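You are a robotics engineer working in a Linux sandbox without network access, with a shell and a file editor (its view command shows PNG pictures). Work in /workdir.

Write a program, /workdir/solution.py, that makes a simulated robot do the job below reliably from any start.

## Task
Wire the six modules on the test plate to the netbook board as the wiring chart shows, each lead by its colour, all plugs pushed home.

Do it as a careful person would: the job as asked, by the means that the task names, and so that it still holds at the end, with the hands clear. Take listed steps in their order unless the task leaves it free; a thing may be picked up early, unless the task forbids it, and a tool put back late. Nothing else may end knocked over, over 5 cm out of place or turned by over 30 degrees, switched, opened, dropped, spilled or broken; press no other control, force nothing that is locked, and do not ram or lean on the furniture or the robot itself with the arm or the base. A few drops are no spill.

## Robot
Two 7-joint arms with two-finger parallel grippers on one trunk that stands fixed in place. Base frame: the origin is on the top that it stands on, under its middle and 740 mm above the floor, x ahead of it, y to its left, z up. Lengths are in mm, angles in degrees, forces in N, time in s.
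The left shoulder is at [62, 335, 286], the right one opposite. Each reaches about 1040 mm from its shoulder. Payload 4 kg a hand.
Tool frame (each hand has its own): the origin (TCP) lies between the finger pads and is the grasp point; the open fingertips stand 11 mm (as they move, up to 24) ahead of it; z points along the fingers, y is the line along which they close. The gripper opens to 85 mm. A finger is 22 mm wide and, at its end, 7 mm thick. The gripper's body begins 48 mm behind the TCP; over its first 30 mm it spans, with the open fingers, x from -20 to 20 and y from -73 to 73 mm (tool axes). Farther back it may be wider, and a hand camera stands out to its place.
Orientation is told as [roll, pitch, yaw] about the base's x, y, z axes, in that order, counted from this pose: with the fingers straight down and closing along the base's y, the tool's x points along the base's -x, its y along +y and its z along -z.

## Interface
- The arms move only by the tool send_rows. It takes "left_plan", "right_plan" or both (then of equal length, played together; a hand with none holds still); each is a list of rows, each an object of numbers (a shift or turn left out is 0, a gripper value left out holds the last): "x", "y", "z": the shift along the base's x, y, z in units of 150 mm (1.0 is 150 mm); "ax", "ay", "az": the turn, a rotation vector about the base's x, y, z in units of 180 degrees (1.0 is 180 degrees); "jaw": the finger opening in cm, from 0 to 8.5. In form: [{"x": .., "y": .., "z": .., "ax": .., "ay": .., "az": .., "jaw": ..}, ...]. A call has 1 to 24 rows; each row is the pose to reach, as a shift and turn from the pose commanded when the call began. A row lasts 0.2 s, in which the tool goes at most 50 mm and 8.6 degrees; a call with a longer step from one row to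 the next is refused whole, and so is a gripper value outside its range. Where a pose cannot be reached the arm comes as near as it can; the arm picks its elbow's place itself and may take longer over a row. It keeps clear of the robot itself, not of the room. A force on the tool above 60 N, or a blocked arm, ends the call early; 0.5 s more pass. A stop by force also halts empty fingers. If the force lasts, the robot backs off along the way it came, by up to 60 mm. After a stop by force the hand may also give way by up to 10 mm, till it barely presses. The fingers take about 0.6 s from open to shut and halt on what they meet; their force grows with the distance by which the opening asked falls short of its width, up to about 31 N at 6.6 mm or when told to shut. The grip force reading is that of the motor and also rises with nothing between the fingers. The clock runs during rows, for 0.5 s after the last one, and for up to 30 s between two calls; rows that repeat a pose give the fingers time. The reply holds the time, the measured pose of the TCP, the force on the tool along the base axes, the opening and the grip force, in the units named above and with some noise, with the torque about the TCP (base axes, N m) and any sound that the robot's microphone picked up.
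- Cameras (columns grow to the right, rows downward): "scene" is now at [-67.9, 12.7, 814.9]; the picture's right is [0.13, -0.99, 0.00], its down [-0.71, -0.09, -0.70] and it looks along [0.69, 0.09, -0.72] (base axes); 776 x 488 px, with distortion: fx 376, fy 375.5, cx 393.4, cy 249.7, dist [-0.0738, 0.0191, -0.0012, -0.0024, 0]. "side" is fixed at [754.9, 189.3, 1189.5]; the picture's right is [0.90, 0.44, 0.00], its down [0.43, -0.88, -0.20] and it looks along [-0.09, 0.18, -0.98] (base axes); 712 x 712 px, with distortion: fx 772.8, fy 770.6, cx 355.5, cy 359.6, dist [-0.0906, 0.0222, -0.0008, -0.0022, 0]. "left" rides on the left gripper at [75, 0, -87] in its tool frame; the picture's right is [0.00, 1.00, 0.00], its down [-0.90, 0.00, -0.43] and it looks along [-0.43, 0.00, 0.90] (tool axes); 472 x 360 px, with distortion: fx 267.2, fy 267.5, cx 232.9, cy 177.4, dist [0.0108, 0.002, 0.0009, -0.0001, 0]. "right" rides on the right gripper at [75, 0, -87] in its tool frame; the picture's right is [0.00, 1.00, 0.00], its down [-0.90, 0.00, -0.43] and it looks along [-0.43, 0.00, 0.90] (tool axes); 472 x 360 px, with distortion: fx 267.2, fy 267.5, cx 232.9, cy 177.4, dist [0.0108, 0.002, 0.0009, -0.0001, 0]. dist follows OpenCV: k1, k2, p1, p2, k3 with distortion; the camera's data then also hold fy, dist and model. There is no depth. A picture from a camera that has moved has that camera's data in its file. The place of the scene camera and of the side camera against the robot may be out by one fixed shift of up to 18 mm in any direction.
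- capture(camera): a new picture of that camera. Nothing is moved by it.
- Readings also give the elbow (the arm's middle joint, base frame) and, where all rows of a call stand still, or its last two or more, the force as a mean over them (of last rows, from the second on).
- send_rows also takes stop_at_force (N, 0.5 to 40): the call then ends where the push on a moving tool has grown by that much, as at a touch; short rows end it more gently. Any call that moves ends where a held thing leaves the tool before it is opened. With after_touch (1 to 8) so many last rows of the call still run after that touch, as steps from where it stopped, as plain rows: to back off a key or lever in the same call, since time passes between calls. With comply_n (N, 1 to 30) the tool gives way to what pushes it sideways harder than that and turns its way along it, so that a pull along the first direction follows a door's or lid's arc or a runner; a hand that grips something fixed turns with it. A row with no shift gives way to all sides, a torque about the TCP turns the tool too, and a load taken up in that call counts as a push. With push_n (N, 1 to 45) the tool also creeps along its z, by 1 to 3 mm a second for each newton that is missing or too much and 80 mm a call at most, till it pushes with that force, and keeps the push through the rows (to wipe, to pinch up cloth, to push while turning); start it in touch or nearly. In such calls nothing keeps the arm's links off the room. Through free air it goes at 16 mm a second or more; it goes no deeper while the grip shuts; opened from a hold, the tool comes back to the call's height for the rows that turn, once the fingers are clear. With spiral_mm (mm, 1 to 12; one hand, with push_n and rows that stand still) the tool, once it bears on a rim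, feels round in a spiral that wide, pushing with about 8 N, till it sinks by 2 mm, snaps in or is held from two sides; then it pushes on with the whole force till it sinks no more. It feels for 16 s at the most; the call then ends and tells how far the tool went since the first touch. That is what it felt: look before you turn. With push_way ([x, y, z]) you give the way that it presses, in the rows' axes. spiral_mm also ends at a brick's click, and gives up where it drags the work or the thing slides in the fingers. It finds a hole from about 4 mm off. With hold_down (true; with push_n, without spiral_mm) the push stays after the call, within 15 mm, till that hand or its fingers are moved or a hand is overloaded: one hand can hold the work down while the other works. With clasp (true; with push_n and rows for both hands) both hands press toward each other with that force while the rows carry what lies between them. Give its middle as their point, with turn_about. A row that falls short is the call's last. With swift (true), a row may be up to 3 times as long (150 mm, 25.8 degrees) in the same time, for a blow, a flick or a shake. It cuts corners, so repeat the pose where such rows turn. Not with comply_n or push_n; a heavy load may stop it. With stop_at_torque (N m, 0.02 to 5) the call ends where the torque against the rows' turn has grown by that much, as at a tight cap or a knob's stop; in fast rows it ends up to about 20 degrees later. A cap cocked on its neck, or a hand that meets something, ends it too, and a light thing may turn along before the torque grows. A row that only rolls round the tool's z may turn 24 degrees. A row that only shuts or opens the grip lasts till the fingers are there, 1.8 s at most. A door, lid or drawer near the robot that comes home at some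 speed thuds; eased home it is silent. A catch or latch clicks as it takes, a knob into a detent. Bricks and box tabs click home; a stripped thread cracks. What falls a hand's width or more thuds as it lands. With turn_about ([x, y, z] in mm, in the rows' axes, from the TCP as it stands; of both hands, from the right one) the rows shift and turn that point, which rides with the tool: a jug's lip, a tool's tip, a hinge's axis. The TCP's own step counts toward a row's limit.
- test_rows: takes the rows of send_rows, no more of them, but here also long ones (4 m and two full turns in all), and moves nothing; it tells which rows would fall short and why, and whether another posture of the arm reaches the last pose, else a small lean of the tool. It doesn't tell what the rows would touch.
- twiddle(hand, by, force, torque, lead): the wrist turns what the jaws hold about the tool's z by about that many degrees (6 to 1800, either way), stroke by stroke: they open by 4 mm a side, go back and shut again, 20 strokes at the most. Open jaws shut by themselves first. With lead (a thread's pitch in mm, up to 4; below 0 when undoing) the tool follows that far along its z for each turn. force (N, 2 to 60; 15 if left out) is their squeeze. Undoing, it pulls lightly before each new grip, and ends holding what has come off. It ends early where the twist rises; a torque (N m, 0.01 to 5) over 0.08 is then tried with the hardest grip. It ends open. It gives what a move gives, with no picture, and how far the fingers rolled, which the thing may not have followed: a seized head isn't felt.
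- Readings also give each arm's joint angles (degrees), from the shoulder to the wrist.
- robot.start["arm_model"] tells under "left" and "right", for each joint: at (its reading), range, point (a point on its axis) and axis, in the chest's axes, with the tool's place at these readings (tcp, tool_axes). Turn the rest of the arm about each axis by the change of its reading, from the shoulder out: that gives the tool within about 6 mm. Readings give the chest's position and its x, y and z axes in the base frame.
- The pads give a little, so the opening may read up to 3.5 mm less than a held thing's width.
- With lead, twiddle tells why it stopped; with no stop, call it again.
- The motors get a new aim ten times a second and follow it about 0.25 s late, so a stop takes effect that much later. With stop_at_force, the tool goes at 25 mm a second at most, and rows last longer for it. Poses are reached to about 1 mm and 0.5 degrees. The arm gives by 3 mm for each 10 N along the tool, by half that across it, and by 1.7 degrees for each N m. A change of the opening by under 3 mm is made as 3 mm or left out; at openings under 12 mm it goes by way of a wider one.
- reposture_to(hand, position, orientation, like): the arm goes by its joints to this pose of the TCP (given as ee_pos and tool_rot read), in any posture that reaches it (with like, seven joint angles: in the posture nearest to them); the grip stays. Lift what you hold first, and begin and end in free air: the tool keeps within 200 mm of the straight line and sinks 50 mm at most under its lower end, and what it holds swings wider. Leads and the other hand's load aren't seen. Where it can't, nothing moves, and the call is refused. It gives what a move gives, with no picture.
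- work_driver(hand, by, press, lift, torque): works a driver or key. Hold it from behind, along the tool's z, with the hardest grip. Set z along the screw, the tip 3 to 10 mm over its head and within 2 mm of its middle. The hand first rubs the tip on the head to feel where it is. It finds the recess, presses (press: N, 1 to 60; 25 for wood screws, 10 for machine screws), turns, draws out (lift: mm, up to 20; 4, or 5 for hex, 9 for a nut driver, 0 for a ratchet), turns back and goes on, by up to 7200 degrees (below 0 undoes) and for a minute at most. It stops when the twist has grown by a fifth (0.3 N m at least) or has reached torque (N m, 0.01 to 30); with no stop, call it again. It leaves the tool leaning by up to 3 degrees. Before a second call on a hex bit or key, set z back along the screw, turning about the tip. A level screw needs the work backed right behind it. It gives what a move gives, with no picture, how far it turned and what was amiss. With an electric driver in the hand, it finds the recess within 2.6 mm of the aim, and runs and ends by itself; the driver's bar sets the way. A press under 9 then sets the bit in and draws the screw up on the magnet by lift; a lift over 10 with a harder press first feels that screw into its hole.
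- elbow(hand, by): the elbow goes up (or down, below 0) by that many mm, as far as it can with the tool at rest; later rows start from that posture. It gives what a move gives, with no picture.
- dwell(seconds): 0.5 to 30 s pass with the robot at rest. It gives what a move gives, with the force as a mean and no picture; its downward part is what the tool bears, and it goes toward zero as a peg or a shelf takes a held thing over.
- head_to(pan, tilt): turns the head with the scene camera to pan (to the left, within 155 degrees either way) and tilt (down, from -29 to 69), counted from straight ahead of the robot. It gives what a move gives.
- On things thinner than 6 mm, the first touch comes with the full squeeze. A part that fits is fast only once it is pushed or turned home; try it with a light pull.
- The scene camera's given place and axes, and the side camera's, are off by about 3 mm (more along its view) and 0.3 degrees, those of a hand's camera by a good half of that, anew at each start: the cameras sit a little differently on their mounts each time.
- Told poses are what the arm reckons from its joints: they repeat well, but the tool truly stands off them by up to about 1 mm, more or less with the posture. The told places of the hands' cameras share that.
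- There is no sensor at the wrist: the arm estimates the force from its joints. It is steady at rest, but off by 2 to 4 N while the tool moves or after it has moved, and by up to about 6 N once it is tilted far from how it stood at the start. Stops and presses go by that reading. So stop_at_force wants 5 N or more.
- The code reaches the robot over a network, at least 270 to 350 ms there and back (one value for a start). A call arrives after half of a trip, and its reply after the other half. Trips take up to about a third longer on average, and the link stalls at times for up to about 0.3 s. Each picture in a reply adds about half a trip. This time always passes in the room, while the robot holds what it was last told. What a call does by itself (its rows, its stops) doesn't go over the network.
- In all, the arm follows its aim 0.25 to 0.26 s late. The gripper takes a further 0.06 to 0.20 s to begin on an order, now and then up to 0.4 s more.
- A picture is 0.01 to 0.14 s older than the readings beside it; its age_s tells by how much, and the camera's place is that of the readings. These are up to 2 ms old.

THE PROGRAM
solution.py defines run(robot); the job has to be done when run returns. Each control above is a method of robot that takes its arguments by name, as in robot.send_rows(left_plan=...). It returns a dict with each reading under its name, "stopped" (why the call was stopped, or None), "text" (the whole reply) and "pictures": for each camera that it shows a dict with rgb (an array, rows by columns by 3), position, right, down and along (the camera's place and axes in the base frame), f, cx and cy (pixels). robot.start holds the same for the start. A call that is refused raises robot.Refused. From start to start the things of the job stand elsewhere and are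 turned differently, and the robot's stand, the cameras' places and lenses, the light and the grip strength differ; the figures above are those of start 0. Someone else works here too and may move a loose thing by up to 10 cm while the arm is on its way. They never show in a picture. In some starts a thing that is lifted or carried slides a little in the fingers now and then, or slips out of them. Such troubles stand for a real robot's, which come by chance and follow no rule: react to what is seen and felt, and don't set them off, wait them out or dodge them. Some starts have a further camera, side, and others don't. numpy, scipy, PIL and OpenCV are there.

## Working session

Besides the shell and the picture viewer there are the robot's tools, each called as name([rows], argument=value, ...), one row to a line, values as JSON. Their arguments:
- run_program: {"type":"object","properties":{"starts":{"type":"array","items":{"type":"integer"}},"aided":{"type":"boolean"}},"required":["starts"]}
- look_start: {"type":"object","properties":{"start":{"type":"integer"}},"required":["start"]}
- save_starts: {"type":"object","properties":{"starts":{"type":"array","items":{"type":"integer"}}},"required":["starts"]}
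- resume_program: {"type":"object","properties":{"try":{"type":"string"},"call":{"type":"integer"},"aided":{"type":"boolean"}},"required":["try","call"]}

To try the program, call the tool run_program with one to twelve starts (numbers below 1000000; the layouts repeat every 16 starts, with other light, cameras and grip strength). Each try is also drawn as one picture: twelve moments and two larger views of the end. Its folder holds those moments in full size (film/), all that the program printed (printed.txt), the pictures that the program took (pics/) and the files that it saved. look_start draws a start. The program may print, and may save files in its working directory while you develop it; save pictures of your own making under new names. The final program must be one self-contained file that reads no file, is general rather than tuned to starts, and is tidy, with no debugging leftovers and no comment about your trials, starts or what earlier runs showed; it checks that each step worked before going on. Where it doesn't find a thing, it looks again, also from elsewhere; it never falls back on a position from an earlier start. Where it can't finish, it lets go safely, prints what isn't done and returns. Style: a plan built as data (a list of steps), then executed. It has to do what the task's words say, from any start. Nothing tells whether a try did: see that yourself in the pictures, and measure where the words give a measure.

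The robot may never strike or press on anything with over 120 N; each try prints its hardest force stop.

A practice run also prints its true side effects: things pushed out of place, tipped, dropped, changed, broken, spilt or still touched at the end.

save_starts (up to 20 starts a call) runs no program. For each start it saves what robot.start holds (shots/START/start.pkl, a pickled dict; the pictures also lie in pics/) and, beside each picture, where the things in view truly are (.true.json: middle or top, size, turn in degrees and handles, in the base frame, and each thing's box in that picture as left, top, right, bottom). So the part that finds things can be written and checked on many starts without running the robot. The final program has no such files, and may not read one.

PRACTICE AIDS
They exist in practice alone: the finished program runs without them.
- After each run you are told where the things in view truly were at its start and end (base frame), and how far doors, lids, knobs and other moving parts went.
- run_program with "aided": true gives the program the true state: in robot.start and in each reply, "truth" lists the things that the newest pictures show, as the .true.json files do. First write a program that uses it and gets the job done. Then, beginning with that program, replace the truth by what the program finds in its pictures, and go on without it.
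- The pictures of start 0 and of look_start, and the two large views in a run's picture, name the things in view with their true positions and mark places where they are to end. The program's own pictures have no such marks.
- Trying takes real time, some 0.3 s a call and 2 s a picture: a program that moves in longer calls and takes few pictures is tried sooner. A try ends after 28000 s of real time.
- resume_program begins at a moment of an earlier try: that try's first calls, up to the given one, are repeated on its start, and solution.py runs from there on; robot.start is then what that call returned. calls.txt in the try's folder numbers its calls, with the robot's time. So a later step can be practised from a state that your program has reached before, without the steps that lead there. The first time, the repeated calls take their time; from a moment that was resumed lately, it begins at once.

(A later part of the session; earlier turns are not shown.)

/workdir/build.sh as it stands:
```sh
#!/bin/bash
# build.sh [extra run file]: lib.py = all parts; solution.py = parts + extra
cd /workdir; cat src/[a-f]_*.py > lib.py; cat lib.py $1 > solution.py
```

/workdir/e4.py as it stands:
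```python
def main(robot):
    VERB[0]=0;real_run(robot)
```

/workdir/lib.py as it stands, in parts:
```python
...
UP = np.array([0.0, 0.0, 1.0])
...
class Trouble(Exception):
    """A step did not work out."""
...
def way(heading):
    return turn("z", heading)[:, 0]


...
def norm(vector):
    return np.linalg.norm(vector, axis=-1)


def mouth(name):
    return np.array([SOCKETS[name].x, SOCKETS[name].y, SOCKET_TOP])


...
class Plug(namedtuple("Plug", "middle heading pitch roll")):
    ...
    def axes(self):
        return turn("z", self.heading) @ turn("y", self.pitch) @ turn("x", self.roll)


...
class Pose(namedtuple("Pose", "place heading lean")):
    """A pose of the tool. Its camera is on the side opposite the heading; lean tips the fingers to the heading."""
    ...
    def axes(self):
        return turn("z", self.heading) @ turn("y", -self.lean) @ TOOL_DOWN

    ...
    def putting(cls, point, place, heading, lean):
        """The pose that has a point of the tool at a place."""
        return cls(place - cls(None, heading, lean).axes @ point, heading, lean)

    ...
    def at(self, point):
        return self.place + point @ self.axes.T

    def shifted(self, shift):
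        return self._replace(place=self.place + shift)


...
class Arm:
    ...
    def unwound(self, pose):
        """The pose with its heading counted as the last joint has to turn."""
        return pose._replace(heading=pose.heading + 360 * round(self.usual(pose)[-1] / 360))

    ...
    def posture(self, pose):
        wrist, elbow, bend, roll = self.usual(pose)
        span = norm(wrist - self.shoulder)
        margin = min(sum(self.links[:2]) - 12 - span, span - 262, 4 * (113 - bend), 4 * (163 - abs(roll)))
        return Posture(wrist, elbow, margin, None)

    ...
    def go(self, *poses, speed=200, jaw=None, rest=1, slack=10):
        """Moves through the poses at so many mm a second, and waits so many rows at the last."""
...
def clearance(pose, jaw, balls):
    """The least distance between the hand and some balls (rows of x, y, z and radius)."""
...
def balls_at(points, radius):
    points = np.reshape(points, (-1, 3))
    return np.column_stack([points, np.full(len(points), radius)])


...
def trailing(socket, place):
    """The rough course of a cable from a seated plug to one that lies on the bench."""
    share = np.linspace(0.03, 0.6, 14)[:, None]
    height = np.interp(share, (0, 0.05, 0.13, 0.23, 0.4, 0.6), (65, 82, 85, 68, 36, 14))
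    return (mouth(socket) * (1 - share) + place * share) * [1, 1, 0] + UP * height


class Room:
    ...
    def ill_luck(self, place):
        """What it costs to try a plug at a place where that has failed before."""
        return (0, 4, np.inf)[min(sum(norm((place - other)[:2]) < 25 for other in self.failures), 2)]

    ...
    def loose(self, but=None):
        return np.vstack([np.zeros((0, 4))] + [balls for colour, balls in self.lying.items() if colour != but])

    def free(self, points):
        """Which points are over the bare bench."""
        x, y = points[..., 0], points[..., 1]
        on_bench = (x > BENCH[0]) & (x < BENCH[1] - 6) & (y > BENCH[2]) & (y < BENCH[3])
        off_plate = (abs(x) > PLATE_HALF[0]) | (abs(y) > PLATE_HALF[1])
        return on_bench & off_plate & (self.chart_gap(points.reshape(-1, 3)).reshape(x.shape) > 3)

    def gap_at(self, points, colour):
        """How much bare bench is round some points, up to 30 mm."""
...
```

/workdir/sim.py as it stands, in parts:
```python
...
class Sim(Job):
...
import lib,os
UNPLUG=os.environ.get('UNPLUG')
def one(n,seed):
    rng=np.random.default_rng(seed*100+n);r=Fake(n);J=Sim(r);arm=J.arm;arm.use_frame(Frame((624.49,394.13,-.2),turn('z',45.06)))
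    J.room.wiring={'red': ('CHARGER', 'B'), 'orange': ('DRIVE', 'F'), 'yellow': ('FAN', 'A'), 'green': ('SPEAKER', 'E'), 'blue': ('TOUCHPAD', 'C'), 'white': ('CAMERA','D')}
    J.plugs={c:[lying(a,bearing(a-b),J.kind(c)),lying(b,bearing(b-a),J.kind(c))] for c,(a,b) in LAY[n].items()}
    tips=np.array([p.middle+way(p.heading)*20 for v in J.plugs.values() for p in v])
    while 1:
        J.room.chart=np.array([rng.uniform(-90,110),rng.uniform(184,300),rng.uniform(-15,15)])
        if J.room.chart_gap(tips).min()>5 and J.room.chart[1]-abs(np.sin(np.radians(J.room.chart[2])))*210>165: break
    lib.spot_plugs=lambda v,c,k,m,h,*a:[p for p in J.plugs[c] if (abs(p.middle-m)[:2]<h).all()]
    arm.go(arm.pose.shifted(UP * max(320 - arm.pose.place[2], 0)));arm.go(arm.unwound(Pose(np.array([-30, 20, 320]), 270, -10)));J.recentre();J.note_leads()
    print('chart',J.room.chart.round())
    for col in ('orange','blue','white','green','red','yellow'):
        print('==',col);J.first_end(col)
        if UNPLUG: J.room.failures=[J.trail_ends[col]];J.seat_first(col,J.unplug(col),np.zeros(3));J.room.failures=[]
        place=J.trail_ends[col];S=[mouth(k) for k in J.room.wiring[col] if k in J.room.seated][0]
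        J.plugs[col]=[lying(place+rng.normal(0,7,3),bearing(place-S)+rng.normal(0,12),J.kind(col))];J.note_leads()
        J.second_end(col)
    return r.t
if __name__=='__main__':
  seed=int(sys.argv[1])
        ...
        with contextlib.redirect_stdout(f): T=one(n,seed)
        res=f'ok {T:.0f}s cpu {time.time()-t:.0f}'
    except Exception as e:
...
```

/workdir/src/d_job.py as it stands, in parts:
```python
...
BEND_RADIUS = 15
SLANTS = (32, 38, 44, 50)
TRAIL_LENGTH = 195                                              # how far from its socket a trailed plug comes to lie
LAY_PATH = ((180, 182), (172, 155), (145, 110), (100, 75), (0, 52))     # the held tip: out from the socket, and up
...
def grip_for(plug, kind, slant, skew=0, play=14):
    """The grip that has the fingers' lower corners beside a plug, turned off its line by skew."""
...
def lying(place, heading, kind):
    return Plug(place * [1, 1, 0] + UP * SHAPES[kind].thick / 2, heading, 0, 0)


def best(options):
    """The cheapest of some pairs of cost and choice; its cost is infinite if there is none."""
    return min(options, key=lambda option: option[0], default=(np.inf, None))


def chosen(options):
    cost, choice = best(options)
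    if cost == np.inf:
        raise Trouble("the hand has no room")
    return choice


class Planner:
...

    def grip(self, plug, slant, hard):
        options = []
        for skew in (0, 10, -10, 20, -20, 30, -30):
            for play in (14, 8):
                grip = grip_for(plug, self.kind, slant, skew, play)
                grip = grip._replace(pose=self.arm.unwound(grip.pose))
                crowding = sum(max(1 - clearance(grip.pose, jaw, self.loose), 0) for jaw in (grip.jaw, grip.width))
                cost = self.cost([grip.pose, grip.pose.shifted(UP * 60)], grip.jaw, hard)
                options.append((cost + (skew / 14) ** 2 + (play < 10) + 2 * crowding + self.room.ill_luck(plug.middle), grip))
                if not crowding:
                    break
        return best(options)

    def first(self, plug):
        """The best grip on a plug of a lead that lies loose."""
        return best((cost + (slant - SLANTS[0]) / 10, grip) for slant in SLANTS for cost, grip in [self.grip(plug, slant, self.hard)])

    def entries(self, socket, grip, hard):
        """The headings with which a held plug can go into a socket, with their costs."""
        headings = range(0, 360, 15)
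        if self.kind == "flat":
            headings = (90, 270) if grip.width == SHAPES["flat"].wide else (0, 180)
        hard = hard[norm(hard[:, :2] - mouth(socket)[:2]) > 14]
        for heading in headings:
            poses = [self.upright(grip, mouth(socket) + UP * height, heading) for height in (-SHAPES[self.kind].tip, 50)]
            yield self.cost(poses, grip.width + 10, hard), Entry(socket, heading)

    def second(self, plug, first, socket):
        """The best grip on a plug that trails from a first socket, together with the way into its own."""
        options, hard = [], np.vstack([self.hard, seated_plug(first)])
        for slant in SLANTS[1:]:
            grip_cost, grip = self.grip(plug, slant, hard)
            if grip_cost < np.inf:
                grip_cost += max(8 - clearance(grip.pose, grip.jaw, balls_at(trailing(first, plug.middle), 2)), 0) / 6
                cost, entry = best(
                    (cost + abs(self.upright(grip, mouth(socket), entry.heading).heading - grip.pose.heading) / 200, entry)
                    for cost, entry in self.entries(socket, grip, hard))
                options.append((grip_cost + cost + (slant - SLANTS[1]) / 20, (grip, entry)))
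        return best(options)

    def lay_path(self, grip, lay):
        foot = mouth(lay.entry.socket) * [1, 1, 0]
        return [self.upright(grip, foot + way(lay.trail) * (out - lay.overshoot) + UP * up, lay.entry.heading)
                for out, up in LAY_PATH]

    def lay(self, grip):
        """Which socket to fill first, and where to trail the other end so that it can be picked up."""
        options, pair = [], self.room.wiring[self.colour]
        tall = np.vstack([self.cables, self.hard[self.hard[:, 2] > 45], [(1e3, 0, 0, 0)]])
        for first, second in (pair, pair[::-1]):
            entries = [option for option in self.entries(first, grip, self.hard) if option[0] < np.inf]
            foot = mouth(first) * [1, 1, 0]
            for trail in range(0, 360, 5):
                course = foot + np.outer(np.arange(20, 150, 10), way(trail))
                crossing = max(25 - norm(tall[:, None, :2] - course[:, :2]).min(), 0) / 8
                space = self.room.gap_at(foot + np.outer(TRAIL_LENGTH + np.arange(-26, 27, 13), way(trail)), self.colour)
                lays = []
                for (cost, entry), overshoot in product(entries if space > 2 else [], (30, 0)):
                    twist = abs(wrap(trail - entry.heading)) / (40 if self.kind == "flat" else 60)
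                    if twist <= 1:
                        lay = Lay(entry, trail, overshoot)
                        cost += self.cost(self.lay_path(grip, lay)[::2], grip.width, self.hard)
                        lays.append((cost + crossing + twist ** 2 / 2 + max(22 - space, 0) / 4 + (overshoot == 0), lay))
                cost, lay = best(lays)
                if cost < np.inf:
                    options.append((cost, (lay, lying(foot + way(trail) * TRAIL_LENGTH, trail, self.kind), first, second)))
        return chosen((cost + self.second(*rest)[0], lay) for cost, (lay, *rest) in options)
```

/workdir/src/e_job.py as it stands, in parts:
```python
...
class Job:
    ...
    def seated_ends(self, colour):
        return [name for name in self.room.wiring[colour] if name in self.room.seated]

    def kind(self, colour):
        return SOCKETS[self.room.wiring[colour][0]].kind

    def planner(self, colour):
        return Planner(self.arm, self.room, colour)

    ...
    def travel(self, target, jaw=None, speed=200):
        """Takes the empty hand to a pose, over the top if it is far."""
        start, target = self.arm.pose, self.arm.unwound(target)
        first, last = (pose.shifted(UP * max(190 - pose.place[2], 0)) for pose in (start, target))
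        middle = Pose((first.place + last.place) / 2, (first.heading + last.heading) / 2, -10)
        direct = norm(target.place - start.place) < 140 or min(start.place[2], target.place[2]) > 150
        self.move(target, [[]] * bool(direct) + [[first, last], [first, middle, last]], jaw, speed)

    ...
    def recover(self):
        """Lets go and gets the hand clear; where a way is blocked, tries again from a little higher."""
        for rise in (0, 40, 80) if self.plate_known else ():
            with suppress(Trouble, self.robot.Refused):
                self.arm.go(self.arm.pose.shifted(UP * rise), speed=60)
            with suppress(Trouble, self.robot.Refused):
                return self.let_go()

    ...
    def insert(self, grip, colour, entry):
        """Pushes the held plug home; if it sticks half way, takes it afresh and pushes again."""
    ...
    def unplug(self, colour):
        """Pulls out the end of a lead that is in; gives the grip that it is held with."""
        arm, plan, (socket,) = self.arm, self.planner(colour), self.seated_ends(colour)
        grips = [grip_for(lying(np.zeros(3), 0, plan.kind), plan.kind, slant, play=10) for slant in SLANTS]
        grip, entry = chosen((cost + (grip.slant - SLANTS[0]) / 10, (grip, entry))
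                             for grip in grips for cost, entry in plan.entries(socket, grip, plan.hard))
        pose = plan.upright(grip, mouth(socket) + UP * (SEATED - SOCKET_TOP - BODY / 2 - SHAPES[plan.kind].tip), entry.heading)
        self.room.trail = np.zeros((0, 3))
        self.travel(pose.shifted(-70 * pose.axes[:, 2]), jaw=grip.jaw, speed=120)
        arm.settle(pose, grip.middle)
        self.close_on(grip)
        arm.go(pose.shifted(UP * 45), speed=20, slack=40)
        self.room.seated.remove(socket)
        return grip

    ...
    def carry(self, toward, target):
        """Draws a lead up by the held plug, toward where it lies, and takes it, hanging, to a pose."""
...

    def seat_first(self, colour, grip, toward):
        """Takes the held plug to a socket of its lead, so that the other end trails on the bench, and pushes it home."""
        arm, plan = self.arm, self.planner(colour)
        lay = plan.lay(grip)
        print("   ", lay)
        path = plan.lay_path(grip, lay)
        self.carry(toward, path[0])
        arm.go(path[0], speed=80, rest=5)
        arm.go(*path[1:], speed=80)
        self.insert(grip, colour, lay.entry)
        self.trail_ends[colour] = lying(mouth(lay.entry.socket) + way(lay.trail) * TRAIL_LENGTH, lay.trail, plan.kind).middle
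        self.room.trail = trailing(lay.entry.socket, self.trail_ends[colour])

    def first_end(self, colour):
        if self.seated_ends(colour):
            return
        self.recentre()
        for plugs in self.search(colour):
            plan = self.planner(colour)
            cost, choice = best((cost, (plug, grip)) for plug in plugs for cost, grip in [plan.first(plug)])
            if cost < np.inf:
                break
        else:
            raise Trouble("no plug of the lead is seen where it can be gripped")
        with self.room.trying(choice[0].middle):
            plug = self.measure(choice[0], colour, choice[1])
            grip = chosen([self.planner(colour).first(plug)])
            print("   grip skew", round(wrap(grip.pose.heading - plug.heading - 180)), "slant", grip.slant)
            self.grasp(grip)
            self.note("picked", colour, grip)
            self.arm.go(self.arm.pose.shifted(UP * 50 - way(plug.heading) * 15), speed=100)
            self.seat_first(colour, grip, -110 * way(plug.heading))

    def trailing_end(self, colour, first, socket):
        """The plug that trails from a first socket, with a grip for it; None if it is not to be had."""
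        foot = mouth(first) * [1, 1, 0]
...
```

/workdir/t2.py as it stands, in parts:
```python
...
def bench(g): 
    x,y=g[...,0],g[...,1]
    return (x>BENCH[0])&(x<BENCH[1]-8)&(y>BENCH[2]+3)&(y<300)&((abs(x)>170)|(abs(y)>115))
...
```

```bash
cd /workdir && python3 - <<'E'
s=open('src/d_job.py').read()
s=s.replace('''SLANTS = (32, 38, 44, 50)
''','''SLANTS = (32, 38, 44, 50)                                       # of the fingers against a plug that is to go in
STEEP_SLANTS = (65, 90, 115)                                    # against one that is only to be laid elsewhere
''')
a=s.index('    def grip(self');b=s.index('    def entries(')
s=s[:a]+'''    def grip(self, plug, slant, hard):
        options = []
        for skew in (0, 10, -10, 20, -20, 30, -30):
            for play in (14, 9, 6):
                grip = grip_for(plug, self.kind, slant, skew, play)
                grip = grip._replace(pose=self.arm.unwound(grip.pose))
                crowding = sum(max(1 - clearance(grip.pose, jaw, self.loose), 0) for jaw in (grip.jaw, grip.width))
                cost = self.cost([grip.pose, grip.pose.shifted(UP * 60)], grip.jaw, hard) + 2 * crowding
                options.append((cost + (skew / 14) ** 2 + (14 - play) ** 2 / 25, grip))
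                if cost < 1 or self.arm.posture(grip.pose).margin < 5:
                    break
            if best(options)[0] < 0.5:
                break
        cost, grip = best(options)
        return cost + self.room.ill_luck(plug.middle), grip

    def first(self, plug):
        """The best grip on a plug of a lead that lies loose."""
        return best((cost + (slant - SLANTS[0]) / 10 + 8 * (slant in STEEP_SLANTS), grip)
                    for slant in SLANTS + STEEP_SLANTS for cost, grip in [self.grip(plug, slant, self.hard)])

    def aside(self, grip):
        """The path that lays a hanging lead out on the bare bench, with the held plug where it is easily gripped."""
        options = []
        for x, y, heading in product(range(-340, 341, 40), range(-140, 261, 40), range(0, 360, 30)):
            plug = lying(np.array([x, y, 0]), heading, self.kind)
            course = plug.middle - np.outer(np.arange(-20, 260, 20), way(heading))
            if not self.room.free(course).all():
                continue
            easy = grip_for(plug, self.kind, SLANTS[0])
            cost = self.cost([self.arm.unwound(easy.pose)], easy.jaw, self.hard) + self.room.ill_luck(plug.middle)
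            cost += max(25 - self.room.gap_at(course[:4], self.colour), 0) / 2 + max(15 - self.room.gap_at(course, self.colour), 0) / 8
            down = self.arm.unwound(Pose.putting(grip.middle, plug.middle + UP * 2, heading + 180, grip.slant - 90))
            path = [down.shifted(UP * up - back * way(heading)) for back, up in ((250, 275), (130, 140), (30, 15), (0, 0))]
            path[0] = path[0]._replace(lean=min(down.lean / 2, 0))
            if cost < np.inf:
                options.append((cost + self.cost(path, grip.width + 14, self.hard) + norm(plug.middle - self.arm.pose.place) / 300, path))
        return chosen(options)

'''+s[b:]
open('src/d_job.py','w').write(s)
s=open('src/e_job.py').read()
s=s.replace('''        self.travel(pose.shifted(-70 * pose.axes[:, 2]), jaw=grip.jaw, speed=120)
''','''        self.travel(pose.shifted(UP * 60), jaw=grip.jaw, speed=120)
''')
a=s.index('    def seat_first(');b=s.index('    def first_end(')
s=s[:a]+'''    def lay_aside(self, colour, grip, toward):
        """Lays the held lead out on the bare bench."""
        arm, path = self.arm, self.planner(colour).aside(grip)
        print("   aside", path[-1])
        self.carry(toward, path[0])
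        arm.go(path[0], speed=80, rest=5)
        arm.go(*path[1:], speed=80)
        arm.go(jaw=grip.width + 14, rest=3)
        arm.go(arm.pose.shifted(UP * 50), speed=80)
        self.room.lying[colour] = balls_at([pose.place * [1, 1, 0] for pose in path], 2)

    def seat_first(self, colour, grip, toward):
        """Takes the held plug to a socket of its lead, so that the other end trails on the bench, and pushes it home."""
        arm, plan = self.arm, self.planner(colour)
        lay = plan.lay(grip)[1] if grip.slant in SLANTS else None
        print("   ", lay)
        if lay is None:
            self.lay_aside(colour, grip, toward)
            return
        path = plan.lay_path(grip, lay)
        self.carry(toward, path[0])
        arm.go(path[0], speed=80, rest=5)
        arm.go(*path[1:], speed=80)
        self.trail_ends[colour] = lying(mouth(lay.entry.socket) + way(lay.trail) * TRAIL_LENGTH, lay.trail, plan.kind).middle
        self.insert(grip, colour, lay.entry)
        self.room.trail = trailing(lay.entry.socket, self.trail_ends[colour])

'''+s[b:]
s=s.replace('''            self.seat_first(colour, grip, -110 * way(plug.heading))
''','''            self.seat_first(colour, grip, -110 * way(plug.heading))
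        if not self.seated_ends(colour):
            raise Trouble("the lead had to be laid elsewhere first")
''')
open('src/e_job.py','w').write(s)
s=open('src/d_job.py').read()
s=s.replace('''        return chosen((cost + self.second(*rest)[0], lay) for cost, (lay, *rest) in options)
''','''        cost, lay = best((cost + self.second(*rest)[0], lay) for cost, (lay, *rest) in options)
        return cost, lay if cost < np.inf else None
''').replace('''def best(options):
    """The cheapest of some pairs of cost and choice; its cost is infinite if there is none."""
    return min(options, key=lambda option: option[0], default=(np.inf, None))
''','''def best(options):
    """The cheapest of some pairs of cost and choice; the choice is None if no cost is finite."""
    return min([(np.inf, None), *options], key=lambda option: option[0])
''').replace('''        cost, lay = best((cost + self.second(*rest)[0], lay) for cost, (lay, *rest) in options)
        return cost, lay if cost < np.inf else None
''','''        return best((cost + self.second(*rest)[0], lay) for cost, (lay, *rest) in options)
''')
open('src/d_job.py','w').write(s)
s=open('sim.py').read()
s=s.replace("print('==',col);J.first_end(col)\n","""print('==',col)
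        for k in range(3):
            try: J.first_end(col);break
            except Trouble as e:
                if 'elsewhere' not in str(e) or k==2: raise
                ASIDE.append(col);J.plugs[col]=[lying(arm.pose.at(-UP*0)-way(arm.pose.heading)*0,arm.pose.heading+180,J.kind(col))];J.recover()
""").replace("UNPLUG=os","ASIDE=[];UNPLUG=os").replace("res=f'ok {T:.0f}s cpu {time.time()-t:.0f}'","res=f'ok {T:.0f}s cpu {time.time()-t:.0f} {ASIDE}';ASIDE.clear()").replace("J=Sim(r);","J=Sim(r);J.plate_known=True;")
open('sim.py','w').write(s)
E
./build.sh /dev/null; export OMP_NUM_THREADS=1; (timeout 560 python3 sim.py 0 0 1 2 3 4 5 6 7 &  timeout 560 python3 sim.py 0 8 9 10 11 12 13 14 15; wait)
```

```text
0 ok 445s cpu 48 [] 
8 ok 447s cpu 50 [] 
9 ok 453s cpu 43 [] 
1 ok 452s cpu 49 [] 
10 ok 457s cpu 46 [] 
2 ok 492s cpu 45 ['yellow'] 
3 ok 474s cpu 43 [] 
11 ok 472s cpu 48 [] 
4 ok 439s cpu 45 [] 
12 ok 440s cpu 53 [] 
5 ok 454s cpu 47 [] 
13 ok 448s cpu 50 [] 
6 ok 439s cpu 49 [] 
14 ok 446s cpu 45 [] 
7 ok 469s cpu 50 [] 
15 ok 452s cpu 50 [] 
```

```bash
cd /workdir && cat dev.py e4.py > /tmp/run.py; ./build.sh /tmp/run.py
```

```text
(no output)
```

run_program(starts=[96,98,99,100,103,104,105,106,107,108,109,110], aided=true)

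```text
start 96: the program ran to its end; ended at 1024 s after 575 calls; force stops 0; side effects: none; picture: runs/030_start96/film.png
truly, at the start (base frame, mm): white lead middle [824.0, 570.0, 2.0]; white plug middle [904.0, 465.0, 5.0], turned 37.0 degrees; white plug middle [744.0, 674.0, 5.0], turned 37.0 degrees; green lead middle [368.0, 275.0, 2.0]; green plug middle [442.0, 163.0, 6.0], turned 33.0 degrees; green plug middle [295.0, 387.0, 6.0], turned 32.0 degrees; blue lead middle [754.0, 578.0, 2.0]; blue plug middle [854.0, 494.0, 5.0], turned 50.0 degrees; blue plug middle [653.0, 662.0, 5.0], turned 50.0 degrees; yellow lead middle [464.0, 286.0, 2.0]; yellow plug middle [539.0, 178.0, 6.0], turned 35.0 degrees; yellow plug middle [389.0, 394.0, 6.0], turned 35.0 degrees; orange lead middle [423.0, 181.0, 3.0]; orange plug middle [480.0, 63.0, 5.0], turned 28.0 degrees; orange plug middle [380.0, 305.0, 5.0], turned 14.0 degrees; red lead middle [790.0, 663.0, 2.0]
truly, at the end (base frame, mm): white lead middle [576.0, 387.0, 75.0]; white plug middle [503.0, 375.0, 38.0], turned -135.0 degrees; white plug middle [647.0, 417.0, 38.0], turned -136.0 degrees; green lead middle [599.0, 311.0, 63.0]; green plug middle [643.0, 330.0, 35.0], turned 15.0 degrees; green plug middle [554.0, 323.0, 35.0], turned 15.0 degrees; blue lead middle [593.0, 305.0, 64.0]; blue plug middle [602.0, 371.0, 38.0], turned 46.0 degrees; blue plug middle [604.0, 272.0, 38.0], turned 45.0 degrees; yellow lead middle [618.0, 446.0, 74.0]; yellow plug middle [644.0, 516.0, 38.0], turned -106.0 degrees; yellow plug middle [561.0, 413.0, 38.0], turned 15.0 degrees; orange lead middle [710.0, 413.0, 61.0]; orange plug middle [688.0, 376.0, 38.0], turned -136.0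 degrees; orange plug middle [695.0, 465.0, 38.0], turned 45.0 degrees; red lead middle [677.0, 442.0, 77.0]
END 12 483:the free end had to be laid out anew

start 98: the program ran to its end; ended at 928 s after 517 calls; force stops 0; side effects: none; picture: runs/030_start98/film.png
truly, at the start (base frame, mm): white lead middle [817.0, 571.0, 2.0]; white plug middle [917.0, 486.0, 5.0], turned 50.0 degrees; white plug middle [716.0, 656.0, 5.0], turned 50.0 degrees; green lead middle [330.0, 245.0, 2.0]; green plug middle [423.0, 148.0, 6.0], turned 44.0 degrees; green plug middle [237.0, 341.0, 6.0], turned 43.0 degrees; blue lead middle [732.0, 568.0, 2.0]; blue plug middle [843.0, 497.0, 5.0], turned 58.0 degrees; blue plug middle [621.0, 638.0, 5.0], turned 58.0 degrees; yellow lead middle [395.0, 295.0, 2.0]; yellow plug middle [505.0, 222.0, 6.0], turned 57.0 degrees; yellow plug middle [284.0, 367.0, 6.0], turned 57.0 degrees; orange lead middle [406.0, 225.0, 2.0]; orange plug middle [514.0, 151.0, 5.0], turned 57.0 degrees; orange plug middle [303.0, 307.0, 5.0], turned 48.0 degrees; red lead middle [840.0, 633.0, 2.0]
truly, at the end (base frame, mm): white lead middle [583.0, 393.0, 75.0]; white plug middle [503.0, 374.0, 39.0], turned 45.0 degrees; white plug middle [647.0, 417.0, 38.0], turned 45.0 degrees; green lead middle [617.0, 326.0, 58.0]; green plug middle [643.0, 330.0, 36.0], turned 15.0 degrees; green plug middle [554.0, 323.0, 35.0], turned 16.0 degrees; blue lead middle [613.0, 312.0, 57.0]; blue plug middle [602.0, 371.0, 38.0], turned -135.0 degrees; blue plug middle [605.0, 273.0, 38.0], turned 44.0 degrees; yellow lead middle [619.0, 445.0, 74.0]; yellow plug middle [561.0, 412.0, 37.0], turned -165.0 degrees; yellow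 plug middle [644.0, 515.0, 37.0], turned 75.0 degrees; orange lead middle [711.0, 409.0, 60.0]; orange plug middle [688.0, 375.0, 38.0], turned -135.0 degrees; orange plug middle [695.0, 465.0, 38.0], turned 45.0 degrees; red lead middle [678.0, 443.0, 78.0]
END 12

start 99: the program ran to its end; ended at 998 s after 540 calls; force stops 0; side effects: none; picture: runs/030_start99/film.png
truly, at the start (base frame, mm): white lead middle [801.0, 580.0, 2.0]; white plug middle [895.0, 488.0, 5.0], turned 46.0 degrees; white plug middle [707.0, 672.0, 5.0], turned 46.0 degrees; green lead middle [383.0, 184.0, 2.0]; green plug middle [474.0, 86.0, 6.0], turned 43.0 degrees; green plug middle [292.0, 282.0, 6.0], turned 43.0 degrees; blue lead middle [710.0, 602.0, 2.0]; blue plug middle [796.0, 502.0, 5.0], turned 41.0 degrees; blue plug middle [624.0, 701.0, 5.0], turned 41.0 degrees; yellow lead middle [433.0, 273.0, 3.0]; yellow plug middle [527.0, 180.0, 6.0], turned 45.0 degrees; yellow plug middle [339.0, 365.0, 6.0], turned 45.0 degrees; orange lead middle [470.0, 225.0, 2.0]; orange plug middle [581.0, 154.0, 5.0], turned 58.0 degrees; orange plug middle [359.0, 295.0, 5.0], turned 58.0 degrees; red lead middle [849.0, 651.0, 2.0]
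truly, at the end (base frame, mm): white lead middle [588.0, 386.0, 83.0]; white plug middle [647.0, 417.0, 38.0], turned -136.0 degrees; white plug middle [503.0, 375.0, 38.0], turned 46.0 degrees; green lead middle [604.0, 319.0, 56.0]; green plug middle [643.0, 330.0, 35.0], turned 15.0 degrees; green plug middle [554.0, 323.0, 35.0], turned 15.0 degrees; blue lead middle [595.0, 304.0, 62.0]; blue plug middle [604.0, 272.0, 38.0], turned -135.0 degrees; blue plug middle [602.0, 371.0, 38.0], turned -134.0 degrees; yellow lead middle [618.0, 447.0, 77.0]; yellow plug middle [561.0, 412.0, 39.0], turned -165.0 degrees; yellow plug middle [644.0, 516.0, 37.0], turned 74.0 degrees; orange lead middle [675.0, 408.0, 87.0]; orange plug middle [688.0, 376.0, 38.0], turned -135.0 degrees; orange plug middle [695.0, 465.0, 38.0], turned 45.0 degrees; red lead middle [679.0, 444.0, 81.0]
END 12

start 100: the program ran to its end; ended at 1087 s after 588 calls; force stops 0; side effects: none; picture: runs/030_start100/film.png
truly, at the start (base frame, mm): white lead middle [829.0, 557.0, 2.0]; white plug middle [925.0, 467.0, 5.0], turned 47.0 degrees; white plug middle [733.0, 646.0, 5.0], turned 47.0 degrees; green lead middle [366.0, 258.0, 2.0]; green plug middle [455.0, 158.0, 6.0], turned 41.0 degrees; green plug middle [276.0, 358.0, 6.0], turned 42.0 degrees; blue lead middle [735.0, 569.0, 2.0]; blue plug middle [848.0, 503.0, 5.0], turned 60.0 degrees; blue plug middle [621.0, 635.0, 5.0], turned 60.0 degrees; yellow lead middle [467.0, 276.0, 2.0]; yellow plug middle [544.0, 169.0, 6.0], turned 36.0 degrees; yellow plug middle [390.0, 382.0, 6.0], turned 36.0 degrees; orange lead middle [407.0, 183.0, 3.0]; orange plug middle [485.0, 77.0, 5.0], turned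 42.0 degrees; orange plug middle [339.0, 295.0, 6.0], turned 32.0 degrees; red lead middle [845.0, 639.0, 2.0]
truly, at the end (base frame, mm): white lead middle [577.0, 389.0, 78.0]; white plug middle [503.0, 375.0, 38.0], turned -135.0 degrees; white plug middle [647.0, 417.0, 38.0], turned -135.0 degrees; green lead middle [592.0, 315.0, 61.0]; green plug middle [554.0, 323.0, 35.0], turned -45.0 degrees; green plug middle [643.0, 330.0, 36.0], turned -15.0 degrees; blue lead middle [594.0, 305.0, 62.0]; blue plug middle [602.0, 371.0, 38.0], turned 46.0 degrees; blue plug middle [605.0, 272.0, 38.0], turned 45.0 degrees; yellow lead middle [618.0, 446.0, 75.0]; yellow plug middle [561.0, 412.0, 38.0], turned -165.0 degrees; yellow plug middle [644.0, 516.0, 38.0], turned 75.0 degrees; orange lead middle [710.0, 412.0, 61.0]; orange plug middle [688.0, 375.0, 38.0], turned -135.0 degrees; orange plug middle [695.0, 464.0, 38.0], turned 45.0 degrees; red lead middle [677.0, 441.0, 77.0]
END 12 529:the free end had to be laid out anew | 550:the plug is not where it was seen

start 103: the program ran to its end; ended at 1149 s after 616 calls; force stops 0; side effects: none; picture: runs/030_start103/film.png
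truly, at the start (base frame, mm): white lead middle [853.0, 573.0, 2.0]; white plug middle [968.0, 509.0, 5.0], turned 61.0 degrees; white plug middle [738.0, 637.0, 5.0], turned 61.0 degrees; green lead middle [348.0, 227.0, 2.0]; green plug middle [427.0, 118.0, 6.0], turned 36.0 degrees; green plug middle [269.0, 335.0, 6.0], turned 36.0 degrees; blue lead middle [758.0, 577.0, 2.0]; blue plug middle [839.0, 473.0, 5.0], turned 38.0 degrees; blue plug middle [677.0, 680.0, 5.0], turned 38.0 degrees; yellow lead middle [497.0, 234.0, 2.0]; yellow plug middle [586.0, 137.0, 6.0], turned 43.0 degrees; yellow plug middle [408.0, 331.0, 6.0], turned 43.0 degrees; orange lead middle [423.0, 257.0, 2.0]; orange plug middle [509.0, 157.0, 5.0], turned 41.0 degrees; orange plug middle [337.0, 356.0, 5.0], turned 41.0 degrees; red lead middle [813.0, 672.0, 2.0]
truly, at the end (base frame, mm): white lead middle [584.0, 381.0, 76.0]; white plug middle [647.0, 416.0, 38.0], turned -135.0 degrees; white plug middle [503.0, 374.0, 38.0], turned 45.0 degrees; green lead middle [617.0, 326.0, 59.0]; green plug middle [643.0, 330.0, 37.0], turned 15.0 degrees; green plug middle [554.0, 323.0, 35.0], turned 1.0 degrees; blue lead middle [613.0, 310.0, 55.0]; blue plug middle [602.0, 371.0, 38.0], turned -135.0 degrees; blue plug middle [605.0, 272.0, 38.0], turned 45.0 degrees; yellow lead middle [618.0, 446.0, 74.0]; yellow plug middle [644.0, 516.0, 37.0], turned -105.0 degrees; yellow plug middle [561.0, 413.0, 38.0], turned 15.0 degrees; orange lead middle [711.0, 409.0, 62.0]; orange plug middle [688.0, 376.0, 38.0], turned -135.0 degrees; orange plug middle [695.0, 465.0, 38.0], turned 45.0 degrees; red lead middle [678.0, 443.0, 77.0]
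END 12 541:the free end had to be laid out anew | 564:the plug is not where it was seen

start 104: the program ran to its end; ended at 1935 s after 982 calls; force stops 0; side effects: none; picture: runs/030_start104/film.png
truly, at the start (base frame, mm): white lead middle [741.0, 607.0, 2.0]; white plug middle [853.0, 537.0, 5.0], turned 63.0 degrees; white plug middle [639.0, 689.0, 5.0], turned 50.0 degrees; green lead middle [393.0, 158.0, 2.0]; green plug middle [464.0, 44.0, 6.0], turned 32.0 degrees; green plug middle [321.0, 271.0, 6.0], turned 32.0 degrees; blue lead middle [773.0, 559.0, 3.0]; blue plug middle [882.0, 485.0, 5.0], turned 61.0 degrees; blue plug middle [674.0, 645.0, 6.0], turned 45.0 degrees; yellow lead middle [483.0, 254.0, 2.0]; yellow plug middle [569.0, 155.0, 6.0], turned 41.0 degrees; yellow plug middle [395.0, 353.0, 6.0], turned 41.0 degrees; orange lead middle [433.0, 186.0, 2.0]; orange plug middle [504.0, 76.0, 5.0], turned 33.0 degrees; orange plug middle [360.0, 296.0, 5.0], turned 33.0 degrees; red lead middle [765.0, 663.0, 2.0]
truly, at the end (base frame, mm): white lead middle [588.0, 398.0, 68.0]; white plug middle [632.0, 426.0, 28.0], turned -119.0 degrees; white plug middle [504.0, 374.0, 39.0], turned 45.0 degrees; green lead middle [617.0, 326.0, 59.0]; green plug middle [643.0, 330.0, 36.0], turned 15.0 degrees; green plug middle [554.0, 323.0, 35.0], turned 1.0 degrees; blue lead middle [612.0, 308.0, 56.0]; blue plug middle [602.0, 371.0, 38.0], turned -135.0 degrees; blue plug middle [605.0, 272.0, 38.0], turned 44.0 degrees; yellow lead middle [618.0, 447.0, 69.0]; yellow plug middle [644.0, 515.0, 37.0], turned -105.0 degrees; yellow plug middle [561.0, 412.0, 38.0], turned 15.0 degrees; orange lead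 middle [714.0, 404.0, 68.0]; orange plug middle [688.0, 376.0, 38.0], turned -136.0 degrees; orange plug middle [695.0, 465.0, 38.0], turned 45.0 degrees; red lead middle [669.0, 435.0, 61.0]
END 10 1030:stopped in row 6 (left hand): the held t | 1073:the plug is not where it was seen | 1124:the plug is not where it was seen | 1191:no plug of the lead is seen where it can | 1238:the plug is not where it was seen | 1272:the hand has no room | 1322:the plug is not where it was seen | 1343:

start 105: the program ran to its end; ended at 986 s after 537 calls; force stops 0; side effects: none; picture: runs/030_start105/film.png
truly, at the start (base frame, mm): white lead middle [817.0, 570.0, 2.0]; white plug middle [907.0, 475.0, 5.0], turned 44.0 degrees; white plug middle [719.0, 659.0, 5.0], turned 50.0 degrees; green lead middle [393.0, 270.0, 2.0]; green plug middle [500.0, 190.0, 6.0], turned 52.0 degrees; green plug middle [289.0, 354.0, 6.0], turned 47.0 degrees; blue lead middle [749.0, 596.0, 2.0]; blue plug middle [848.0, 511.0, 5.0], turned 54.0 degrees; blue plug middle [678.0, 703.0, 5.0], turned 20.0 degrees; yellow lead middle [499.0, 224.0, 2.0]; yellow plug middle [588.0, 127.0, 6.0], turned 42.0 degrees; yellow plug middle [410.0, 321.0, 6.0], turned 42.0 degrees; orange lead middle [445.0, 193.0, 3.0]; orange plug middle [522.0, 87.0, 5.0], turned 36.0 degrees; orange plug middle [372.0, 303.0, 5.0], turned 31.0 degrees; red lead middle [866.0, 622.0, 2.0]
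truly, at the end (base frame, mm): white lead middle [583.0, 396.0, 72.0]; white plug middle [503.0, 374.0, 38.0], turned 44.0 degrees; white plug middle [647.0, 417.0, 38.0], turned 44.0 degrees; green lead middle [617.0, 325.0, 59.0]; green plug middle [643.0, 330.0, 37.0], turned 15.0 degrees; green plug middle [554.0, 323.0, 35.0], turned 1.0 degrees; blue lead middle [596.0, 304.0, 59.0]; blue plug middle [605.0, 272.0, 38.0], turned -135.0 degrees; blue plug middle [602.0, 371.0, 39.0], turned -134.0 degrees; yellow lead middle [619.0, 446.0, 76.0]; yellow plug middle [644.0, 516.0, 38.0], turned -105.0 degrees; yellow plug middle [561.0, 413.0, 38.0], turned 15.0 degrees; orange lead middle [696.0, 400.0, 59.0]; orange plug middle [695.0, 465.0, 38.0], turned -136.0 degrees; orange plug middle [688.0, 376.0, 38.0], turned 45.0 degrees; red lead middle [677.0, 442.0, 78.0]
END 12

start 106: the program ran to its end; ended at 1758 s after 903 calls; force stops 0; side effects: none; picture: runs/030_start106/film.png
truly, at the start (base frame, mm): white lead middle [827.0, 568.0, 2.0]; white plug middle [918.0, 473.0, 5.0], turned 44.0 degrees; white plug middle [735.0, 662.0, 5.0], turned 44.0 degrees; green lead middle [333.0, 262.0, 2.0]; green plug middle [429.0, 168.0, 6.0], turned 46.0 degrees; green plug middle [237.0, 355.0, 6.0], turned 46.0 degrees; blue lead middle [772.0, 565.0, 2.0]; blue plug middle [865.0, 472.0, 5.0], turned 45.0 degrees; blue plug middle [679.0, 657.0, 5.0], turned 45.0 degrees; yellow lead middle [467.0, 261.0, 2.0]; yellow plug middle [569.0, 177.0, 6.0], turned 51.0 degrees; yellow plug middle [365.0, 345.0, 6.0], turned 51.0 degrees; orange lead middle [443.0, 232.0, 2.0]; orange plug middle [540.0, 144.0, 5.0], turned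 48.0 degrees; orange plug middle [345.0, 319.0, 5.0], turned 48.0 degrees; red lead middle [753.0, 674.0, 2.0]
truly, at the end (base frame, mm): white lead middle [581.0, 381.0, 66.0]; white plug middle [503.0, 374.0, 38.0], turned -135.0 degrees; white plug middle [647.0, 417.0, 38.0], turned 45.0 degrees; green lead middle [617.0, 325.0, 58.0]; green plug middle [554.0, 323.0, 36.0], turned -164.0 degrees; green plug middle [643.0, 331.0, 37.0], turned -165.0 degrees; blue lead middle [614.0, 310.0, 57.0]; blue plug middle [602.0, 371.0, 38.0], turned -136.0 degrees; blue plug middle [604.0, 272.0, 38.0], turned 44.0 degrees; yellow lead middle [618.0, 445.0, 69.0]; yellow plug middle [561.0, 412.0, 39.0], turned -165.0 degrees; yellow plug middle [644.0, 515.0, 37.0], turned 74.0 degrees; orange lead middle [710.0, 410.0, 59.0]; orange plug middle [695.0, 465.0, 38.0], turned -135.0 degrees; orange plug middle [688.0, 376.0, 38.0], turned 45.0 degrees; red lead middle [672.0, 440.0, 62.0]
END 12 86:the arm fell short | 473:the lead had to be laid elsewhere first | 509:the plug is not where it was seen | 537:the plug is not where it was seen | 609:no plug of the lead is seen where it can | 658:the plug is not where it was seen | 718:no plug of the lead is seen where it can | 742:the p

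start 107: the program ran to its end; ended at 965 s after 539 calls; force stops 0; side effects: none; picture: runs/030_start107/film.png
truly, at the start (base frame, mm): white lead middle [821.0, 557.0, 2.0]; white plug middle [913.0, 463.0, 5.0], turned 45.0 degrees; white plug middle [729.0, 651.0, 5.0], turned 45.0 degrees; green lead middle [388.0, 273.0, 2.0]; green plug middle [463.0, 162.0, 6.0], turned 34.0 degrees; green plug middle [312.0, 384.0, 6.0], turned 34.0 degrees; blue lead middle [766.0, 550.0, 2.0]; blue plug middle [859.0, 457.0, 5.0], turned 45.0 degrees; blue plug middle [673.0, 642.0, 5.0], turned 45.0 degrees; yellow lead middle [454.0, 289.0, 2.0]; yellow plug middle [546.0, 195.0, 6.0], turned 45.0 degrees; yellow plug middle [361.0, 382.0, 6.0], turned 44.0 degrees; orange lead middle [460.0, 209.0, 2.0]; orange plug middle [543.0, 106.0, 5.0], turned 39.0 degrees; orange plug middle [377.0, 310.0, 5.0], turned 39.0 degrees; red lead middle [827.0, 600.0, 2.0]
truly, at the end (base frame, mm): white lead middle [575.0, 386.0, 79.0]; white plug middle [647.0, 417.0, 38.0], turned -136.0 degrees; white plug middle [503.0, 374.0, 38.0], turned 44.0 degrees; green lead middle [617.0, 327.0, 58.0]; green plug middle [643.0, 331.0, 36.0], turned 14.0 degrees; green plug middle [554.0, 323.0, 36.0], turned 16.0 degrees; blue lead middle [613.0, 312.0, 57.0]; blue plug middle [602.0, 371.0, 38.0], turned -135.0 degrees; blue plug middle [605.0, 273.0, 38.0], turned 44.0 degrees; yellow lead middle [618.0, 446.0, 75.0]; yellow plug middle [561.0, 412.0, 37.0], turned -165.0 degrees; yellow plug middle [644.0, 515.0, 37.0], turned 75.0 degrees; orange lead middle [709.0, 409.0, 58.0]; orange plug middle [695.0, 464.0, 38.0], turned -135.0 degrees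; orange plug middle [688.0, 375.0, 39.0], turned 44.0 degrees; red lead middle [678.0, 442.0, 78.0]
END 12

start 108: the program ran to its end; ended at 964 s after 526 calls; force stops 0; side effects: none; picture: runs/030_start108/film.png
truly, at the start (base frame, mm): white lead middle [815.0, 584.0, 2.0]; white plug middle [915.0, 497.0, 5.0], turned 49.0 degrees; white plug middle [716.0, 670.0, 5.0], turned 49.0 degrees; green lead middle [382.0, 192.0, 2.0]; green plug middle [489.0, 111.0, 6.0], turned 53.0 degrees; green plug middle [275.0, 272.0, 6.0], turned 53.0 degrees; blue lead middle [770.0, 552.0, 2.0]; blue plug middle [856.0, 453.0, 5.0], turned 41.0 degrees; blue plug middle [684.0, 652.0, 5.0], turned 41.0 degrees; yellow lead middle [390.0, 312.0, 2.0]; yellow plug middle [499.0, 237.0, 6.0], turned 55.0 degrees; yellow plug middle [282.0, 387.0, 6.0], turned 55.0 degrees; orange lead middle [492.0, 218.0, 2.0]; orange plug middle [609.0, 158.0, 5.0], turned 63.0 degrees; orange plug middle [375.0, 277.0, 5.0], turned 63.0 degrees; red lead middle [863.0, 627.0, 2.0]
truly, at the end (base frame, mm): white lead middle [592.0, 409.0, 58.0]; white plug middle [504.0, 375.0, 38.0], turned 45.0 degrees; white plug middle [647.0, 417.0, 39.0], turned 45.0 degrees; green lead middle [603.0, 316.0, 60.0]; green plug middle [643.0, 330.0, 36.0], turned 15.0 degrees; green plug middle [554.0, 323.0, 36.0], turned 1.0 degrees; blue lead middle [608.0, 319.0, 53.0]; blue plug middle [602.0, 371.0, 38.0], turned 45.0 degrees; blue plug middle [605.0, 272.0, 38.0], turned 45.0 degrees; yellow lead middle [619.0, 446.0, 77.0]; yellow plug middle [561.0, 413.0, 38.0], turned -165.0 degrees; yellow plug middle [644.0, 515.0, 38.0], turned 75.0 degrees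; orange lead middle [709.0, 411.0, 61.0]; orange plug middle [688.0, 376.0, 38.0], turned -136.0 degrees; orange plug middle [695.0, 464.0, 38.0], turned 45.0 degrees; red lead middle [679.0, 442.0, 77.0]
END 12

start 109: the program ran to its end; ended at 1053 s after 573 calls; force stops 0; side effects: none; picture: runs/030_start109/film.png
truly, at the start (base frame, mm): white lead middle [797.0, 620.0, 2.0]; white plug middle [872.0, 511.0, 5.0], turned 35.0 degrees; white plug middle [723.0, 728.0, 5.0], turned 35.0 degrees; green lead middle [337.0, 238.0, 2.0]; green plug middle [436.0, 148.0, 6.0], turned 48.0 degrees; green plug middle [238.0, 328.0, 6.0], turned 48.0 degrees; blue lead middle [708.0, 638.0, 2.0]; blue plug middle [779.0, 527.0, 5.0], turned 33.0 degrees; blue plug middle [636.0, 748.0, 5.0], turned 33.0 degrees; yellow lead middle [399.0, 270.0, 2.0]; yellow plug middle [513.0, 203.0, 6.0], turned 60.0 degrees; yellow plug middle [285.0, 337.0, 6.0], turned 60.0 degrees; orange lead middle [419.0, 208.0, 2.0]; orange plug middle [528.0, 134.0, 5.0], turned 56.0 degrees; orange plug middle [310.0, 282.0, 5.0], turned 56.0 degrees; red lead middle [766.0, 691.0, 2.0]
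truly, at the end (base frame, mm): white lead middle [573.0, 385.0, 79.0]; white plug middle [647.0, 416.0, 38.0], turned -136.0 degrees; white plug middle [503.0, 374.0, 38.0], turned 45.0 degrees; green lead middle [599.0, 310.0, 63.0]; green plug middle [643.0, 330.0, 36.0], turned 15.0 degrees; green plug middle [554.0, 323.0, 36.0], turned 1.0 degrees; blue lead middle [597.0, 304.0, 62.0]; blue plug middle [605.0, 272.0, 38.0], turned -135.0 degrees; blue plug middle [602.0, 371.0, 38.0], turned 45.0 degrees; yellow lead middle [618.0, 446.0, 74.0]; yellow plug middle [561.0, 412.0, 39.0], turned -165.0 degrees; yellow plug middle [644.0, 516.0, 37.0], turned 75.0 degrees; orange lead middle [696.0, 399.0, 57.0]; orange plug middle [695.0, 465.0, 38.0], turned -136.0 degrees; orange plug middle [688.0, 375.0, 38.0], turned 45.0 degrees; red lead middle [678.0, 442.0, 78.0]
END 12 446:the plug is not where it was seen | 806:no clear way | 814:no clear way

start 110: the program ran to its end; ended at 963 s after 528 calls; force stops 0; side effects: none; picture: runs/030_start110/film.png
truly, at the start (base frame, mm): white lead middle [812.0, 572.0, 2.0]; white plug middle [908.0, 482.0, 5.0], turned 47.0 degrees; white plug middle [715.0, 662.0, 5.0], turned 47.0 degrees; green lead middle [405.0, 165.0, 2.0]; green plug middle [508.0, 79.0, 6.0], turned 50.0 degrees; green plug middle [302.0, 251.0, 6.0], turned 50.0 degrees; blue lead middle [690.0, 640.0, 2.0]; blue plug middle [795.0, 560.0, 5.0], turned 53.0 degrees; blue plug middle [585.0, 720.0, 5.0], turned 53.0 degrees; yellow lead middle [471.0, 253.0, 2.0]; yellow plug middle [569.0, 166.0, 6.0], turned 49.0 degrees; yellow plug middle [372.0, 340.0, 6.0], turned 48.0 degrees; orange lead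 middle [454.0, 196.0, 2.0]; orange plug middle [539.0, 96.0, 5.0], turned 41.0 degrees; orange plug middle [368.0, 296.0, 5.0], turned 41.0 degrees; red lead middle [797.0, 663.0, 2.0]
truly, at the end (base frame, mm): white lead middle [587.0, 387.0, 82.0]; white plug middle [647.0, 417.0, 38.0], turned -135.0 degrees; white plug middle [503.0, 374.0, 38.0], turned 45.0 degrees; green lead middle [599.0, 308.0, 66.0]; green plug middle [643.0, 330.0, 35.0], turned 15.0 degrees; green plug middle [554.0, 323.0, 35.0], turned -15.0 degrees; blue lead middle [597.0, 309.0, 58.0]; blue plug middle [605.0, 273.0, 38.0], turned -135.0 degrees; blue plug middle [602.0, 372.0, 38.0], turned 45.0 degrees; yellow lead middle [619.0, 446.0, 78.0]; yellow plug middle [561.0, 413.0, 38.0], turned -165.0 degrees; yellow plug middle [644.0, 516.0, 38.0], turned 75.0 degrees; orange lead middle [675.0, 408.0, 87.0]; orange plug middle [688.0, 376.0, 38.0], turned -136.0 degrees; orange plug middle [695.0, 465.0, 38.0], turned 45.0 degrees; red lead middle [677.0, 443.0, 81.0]
END 12
```

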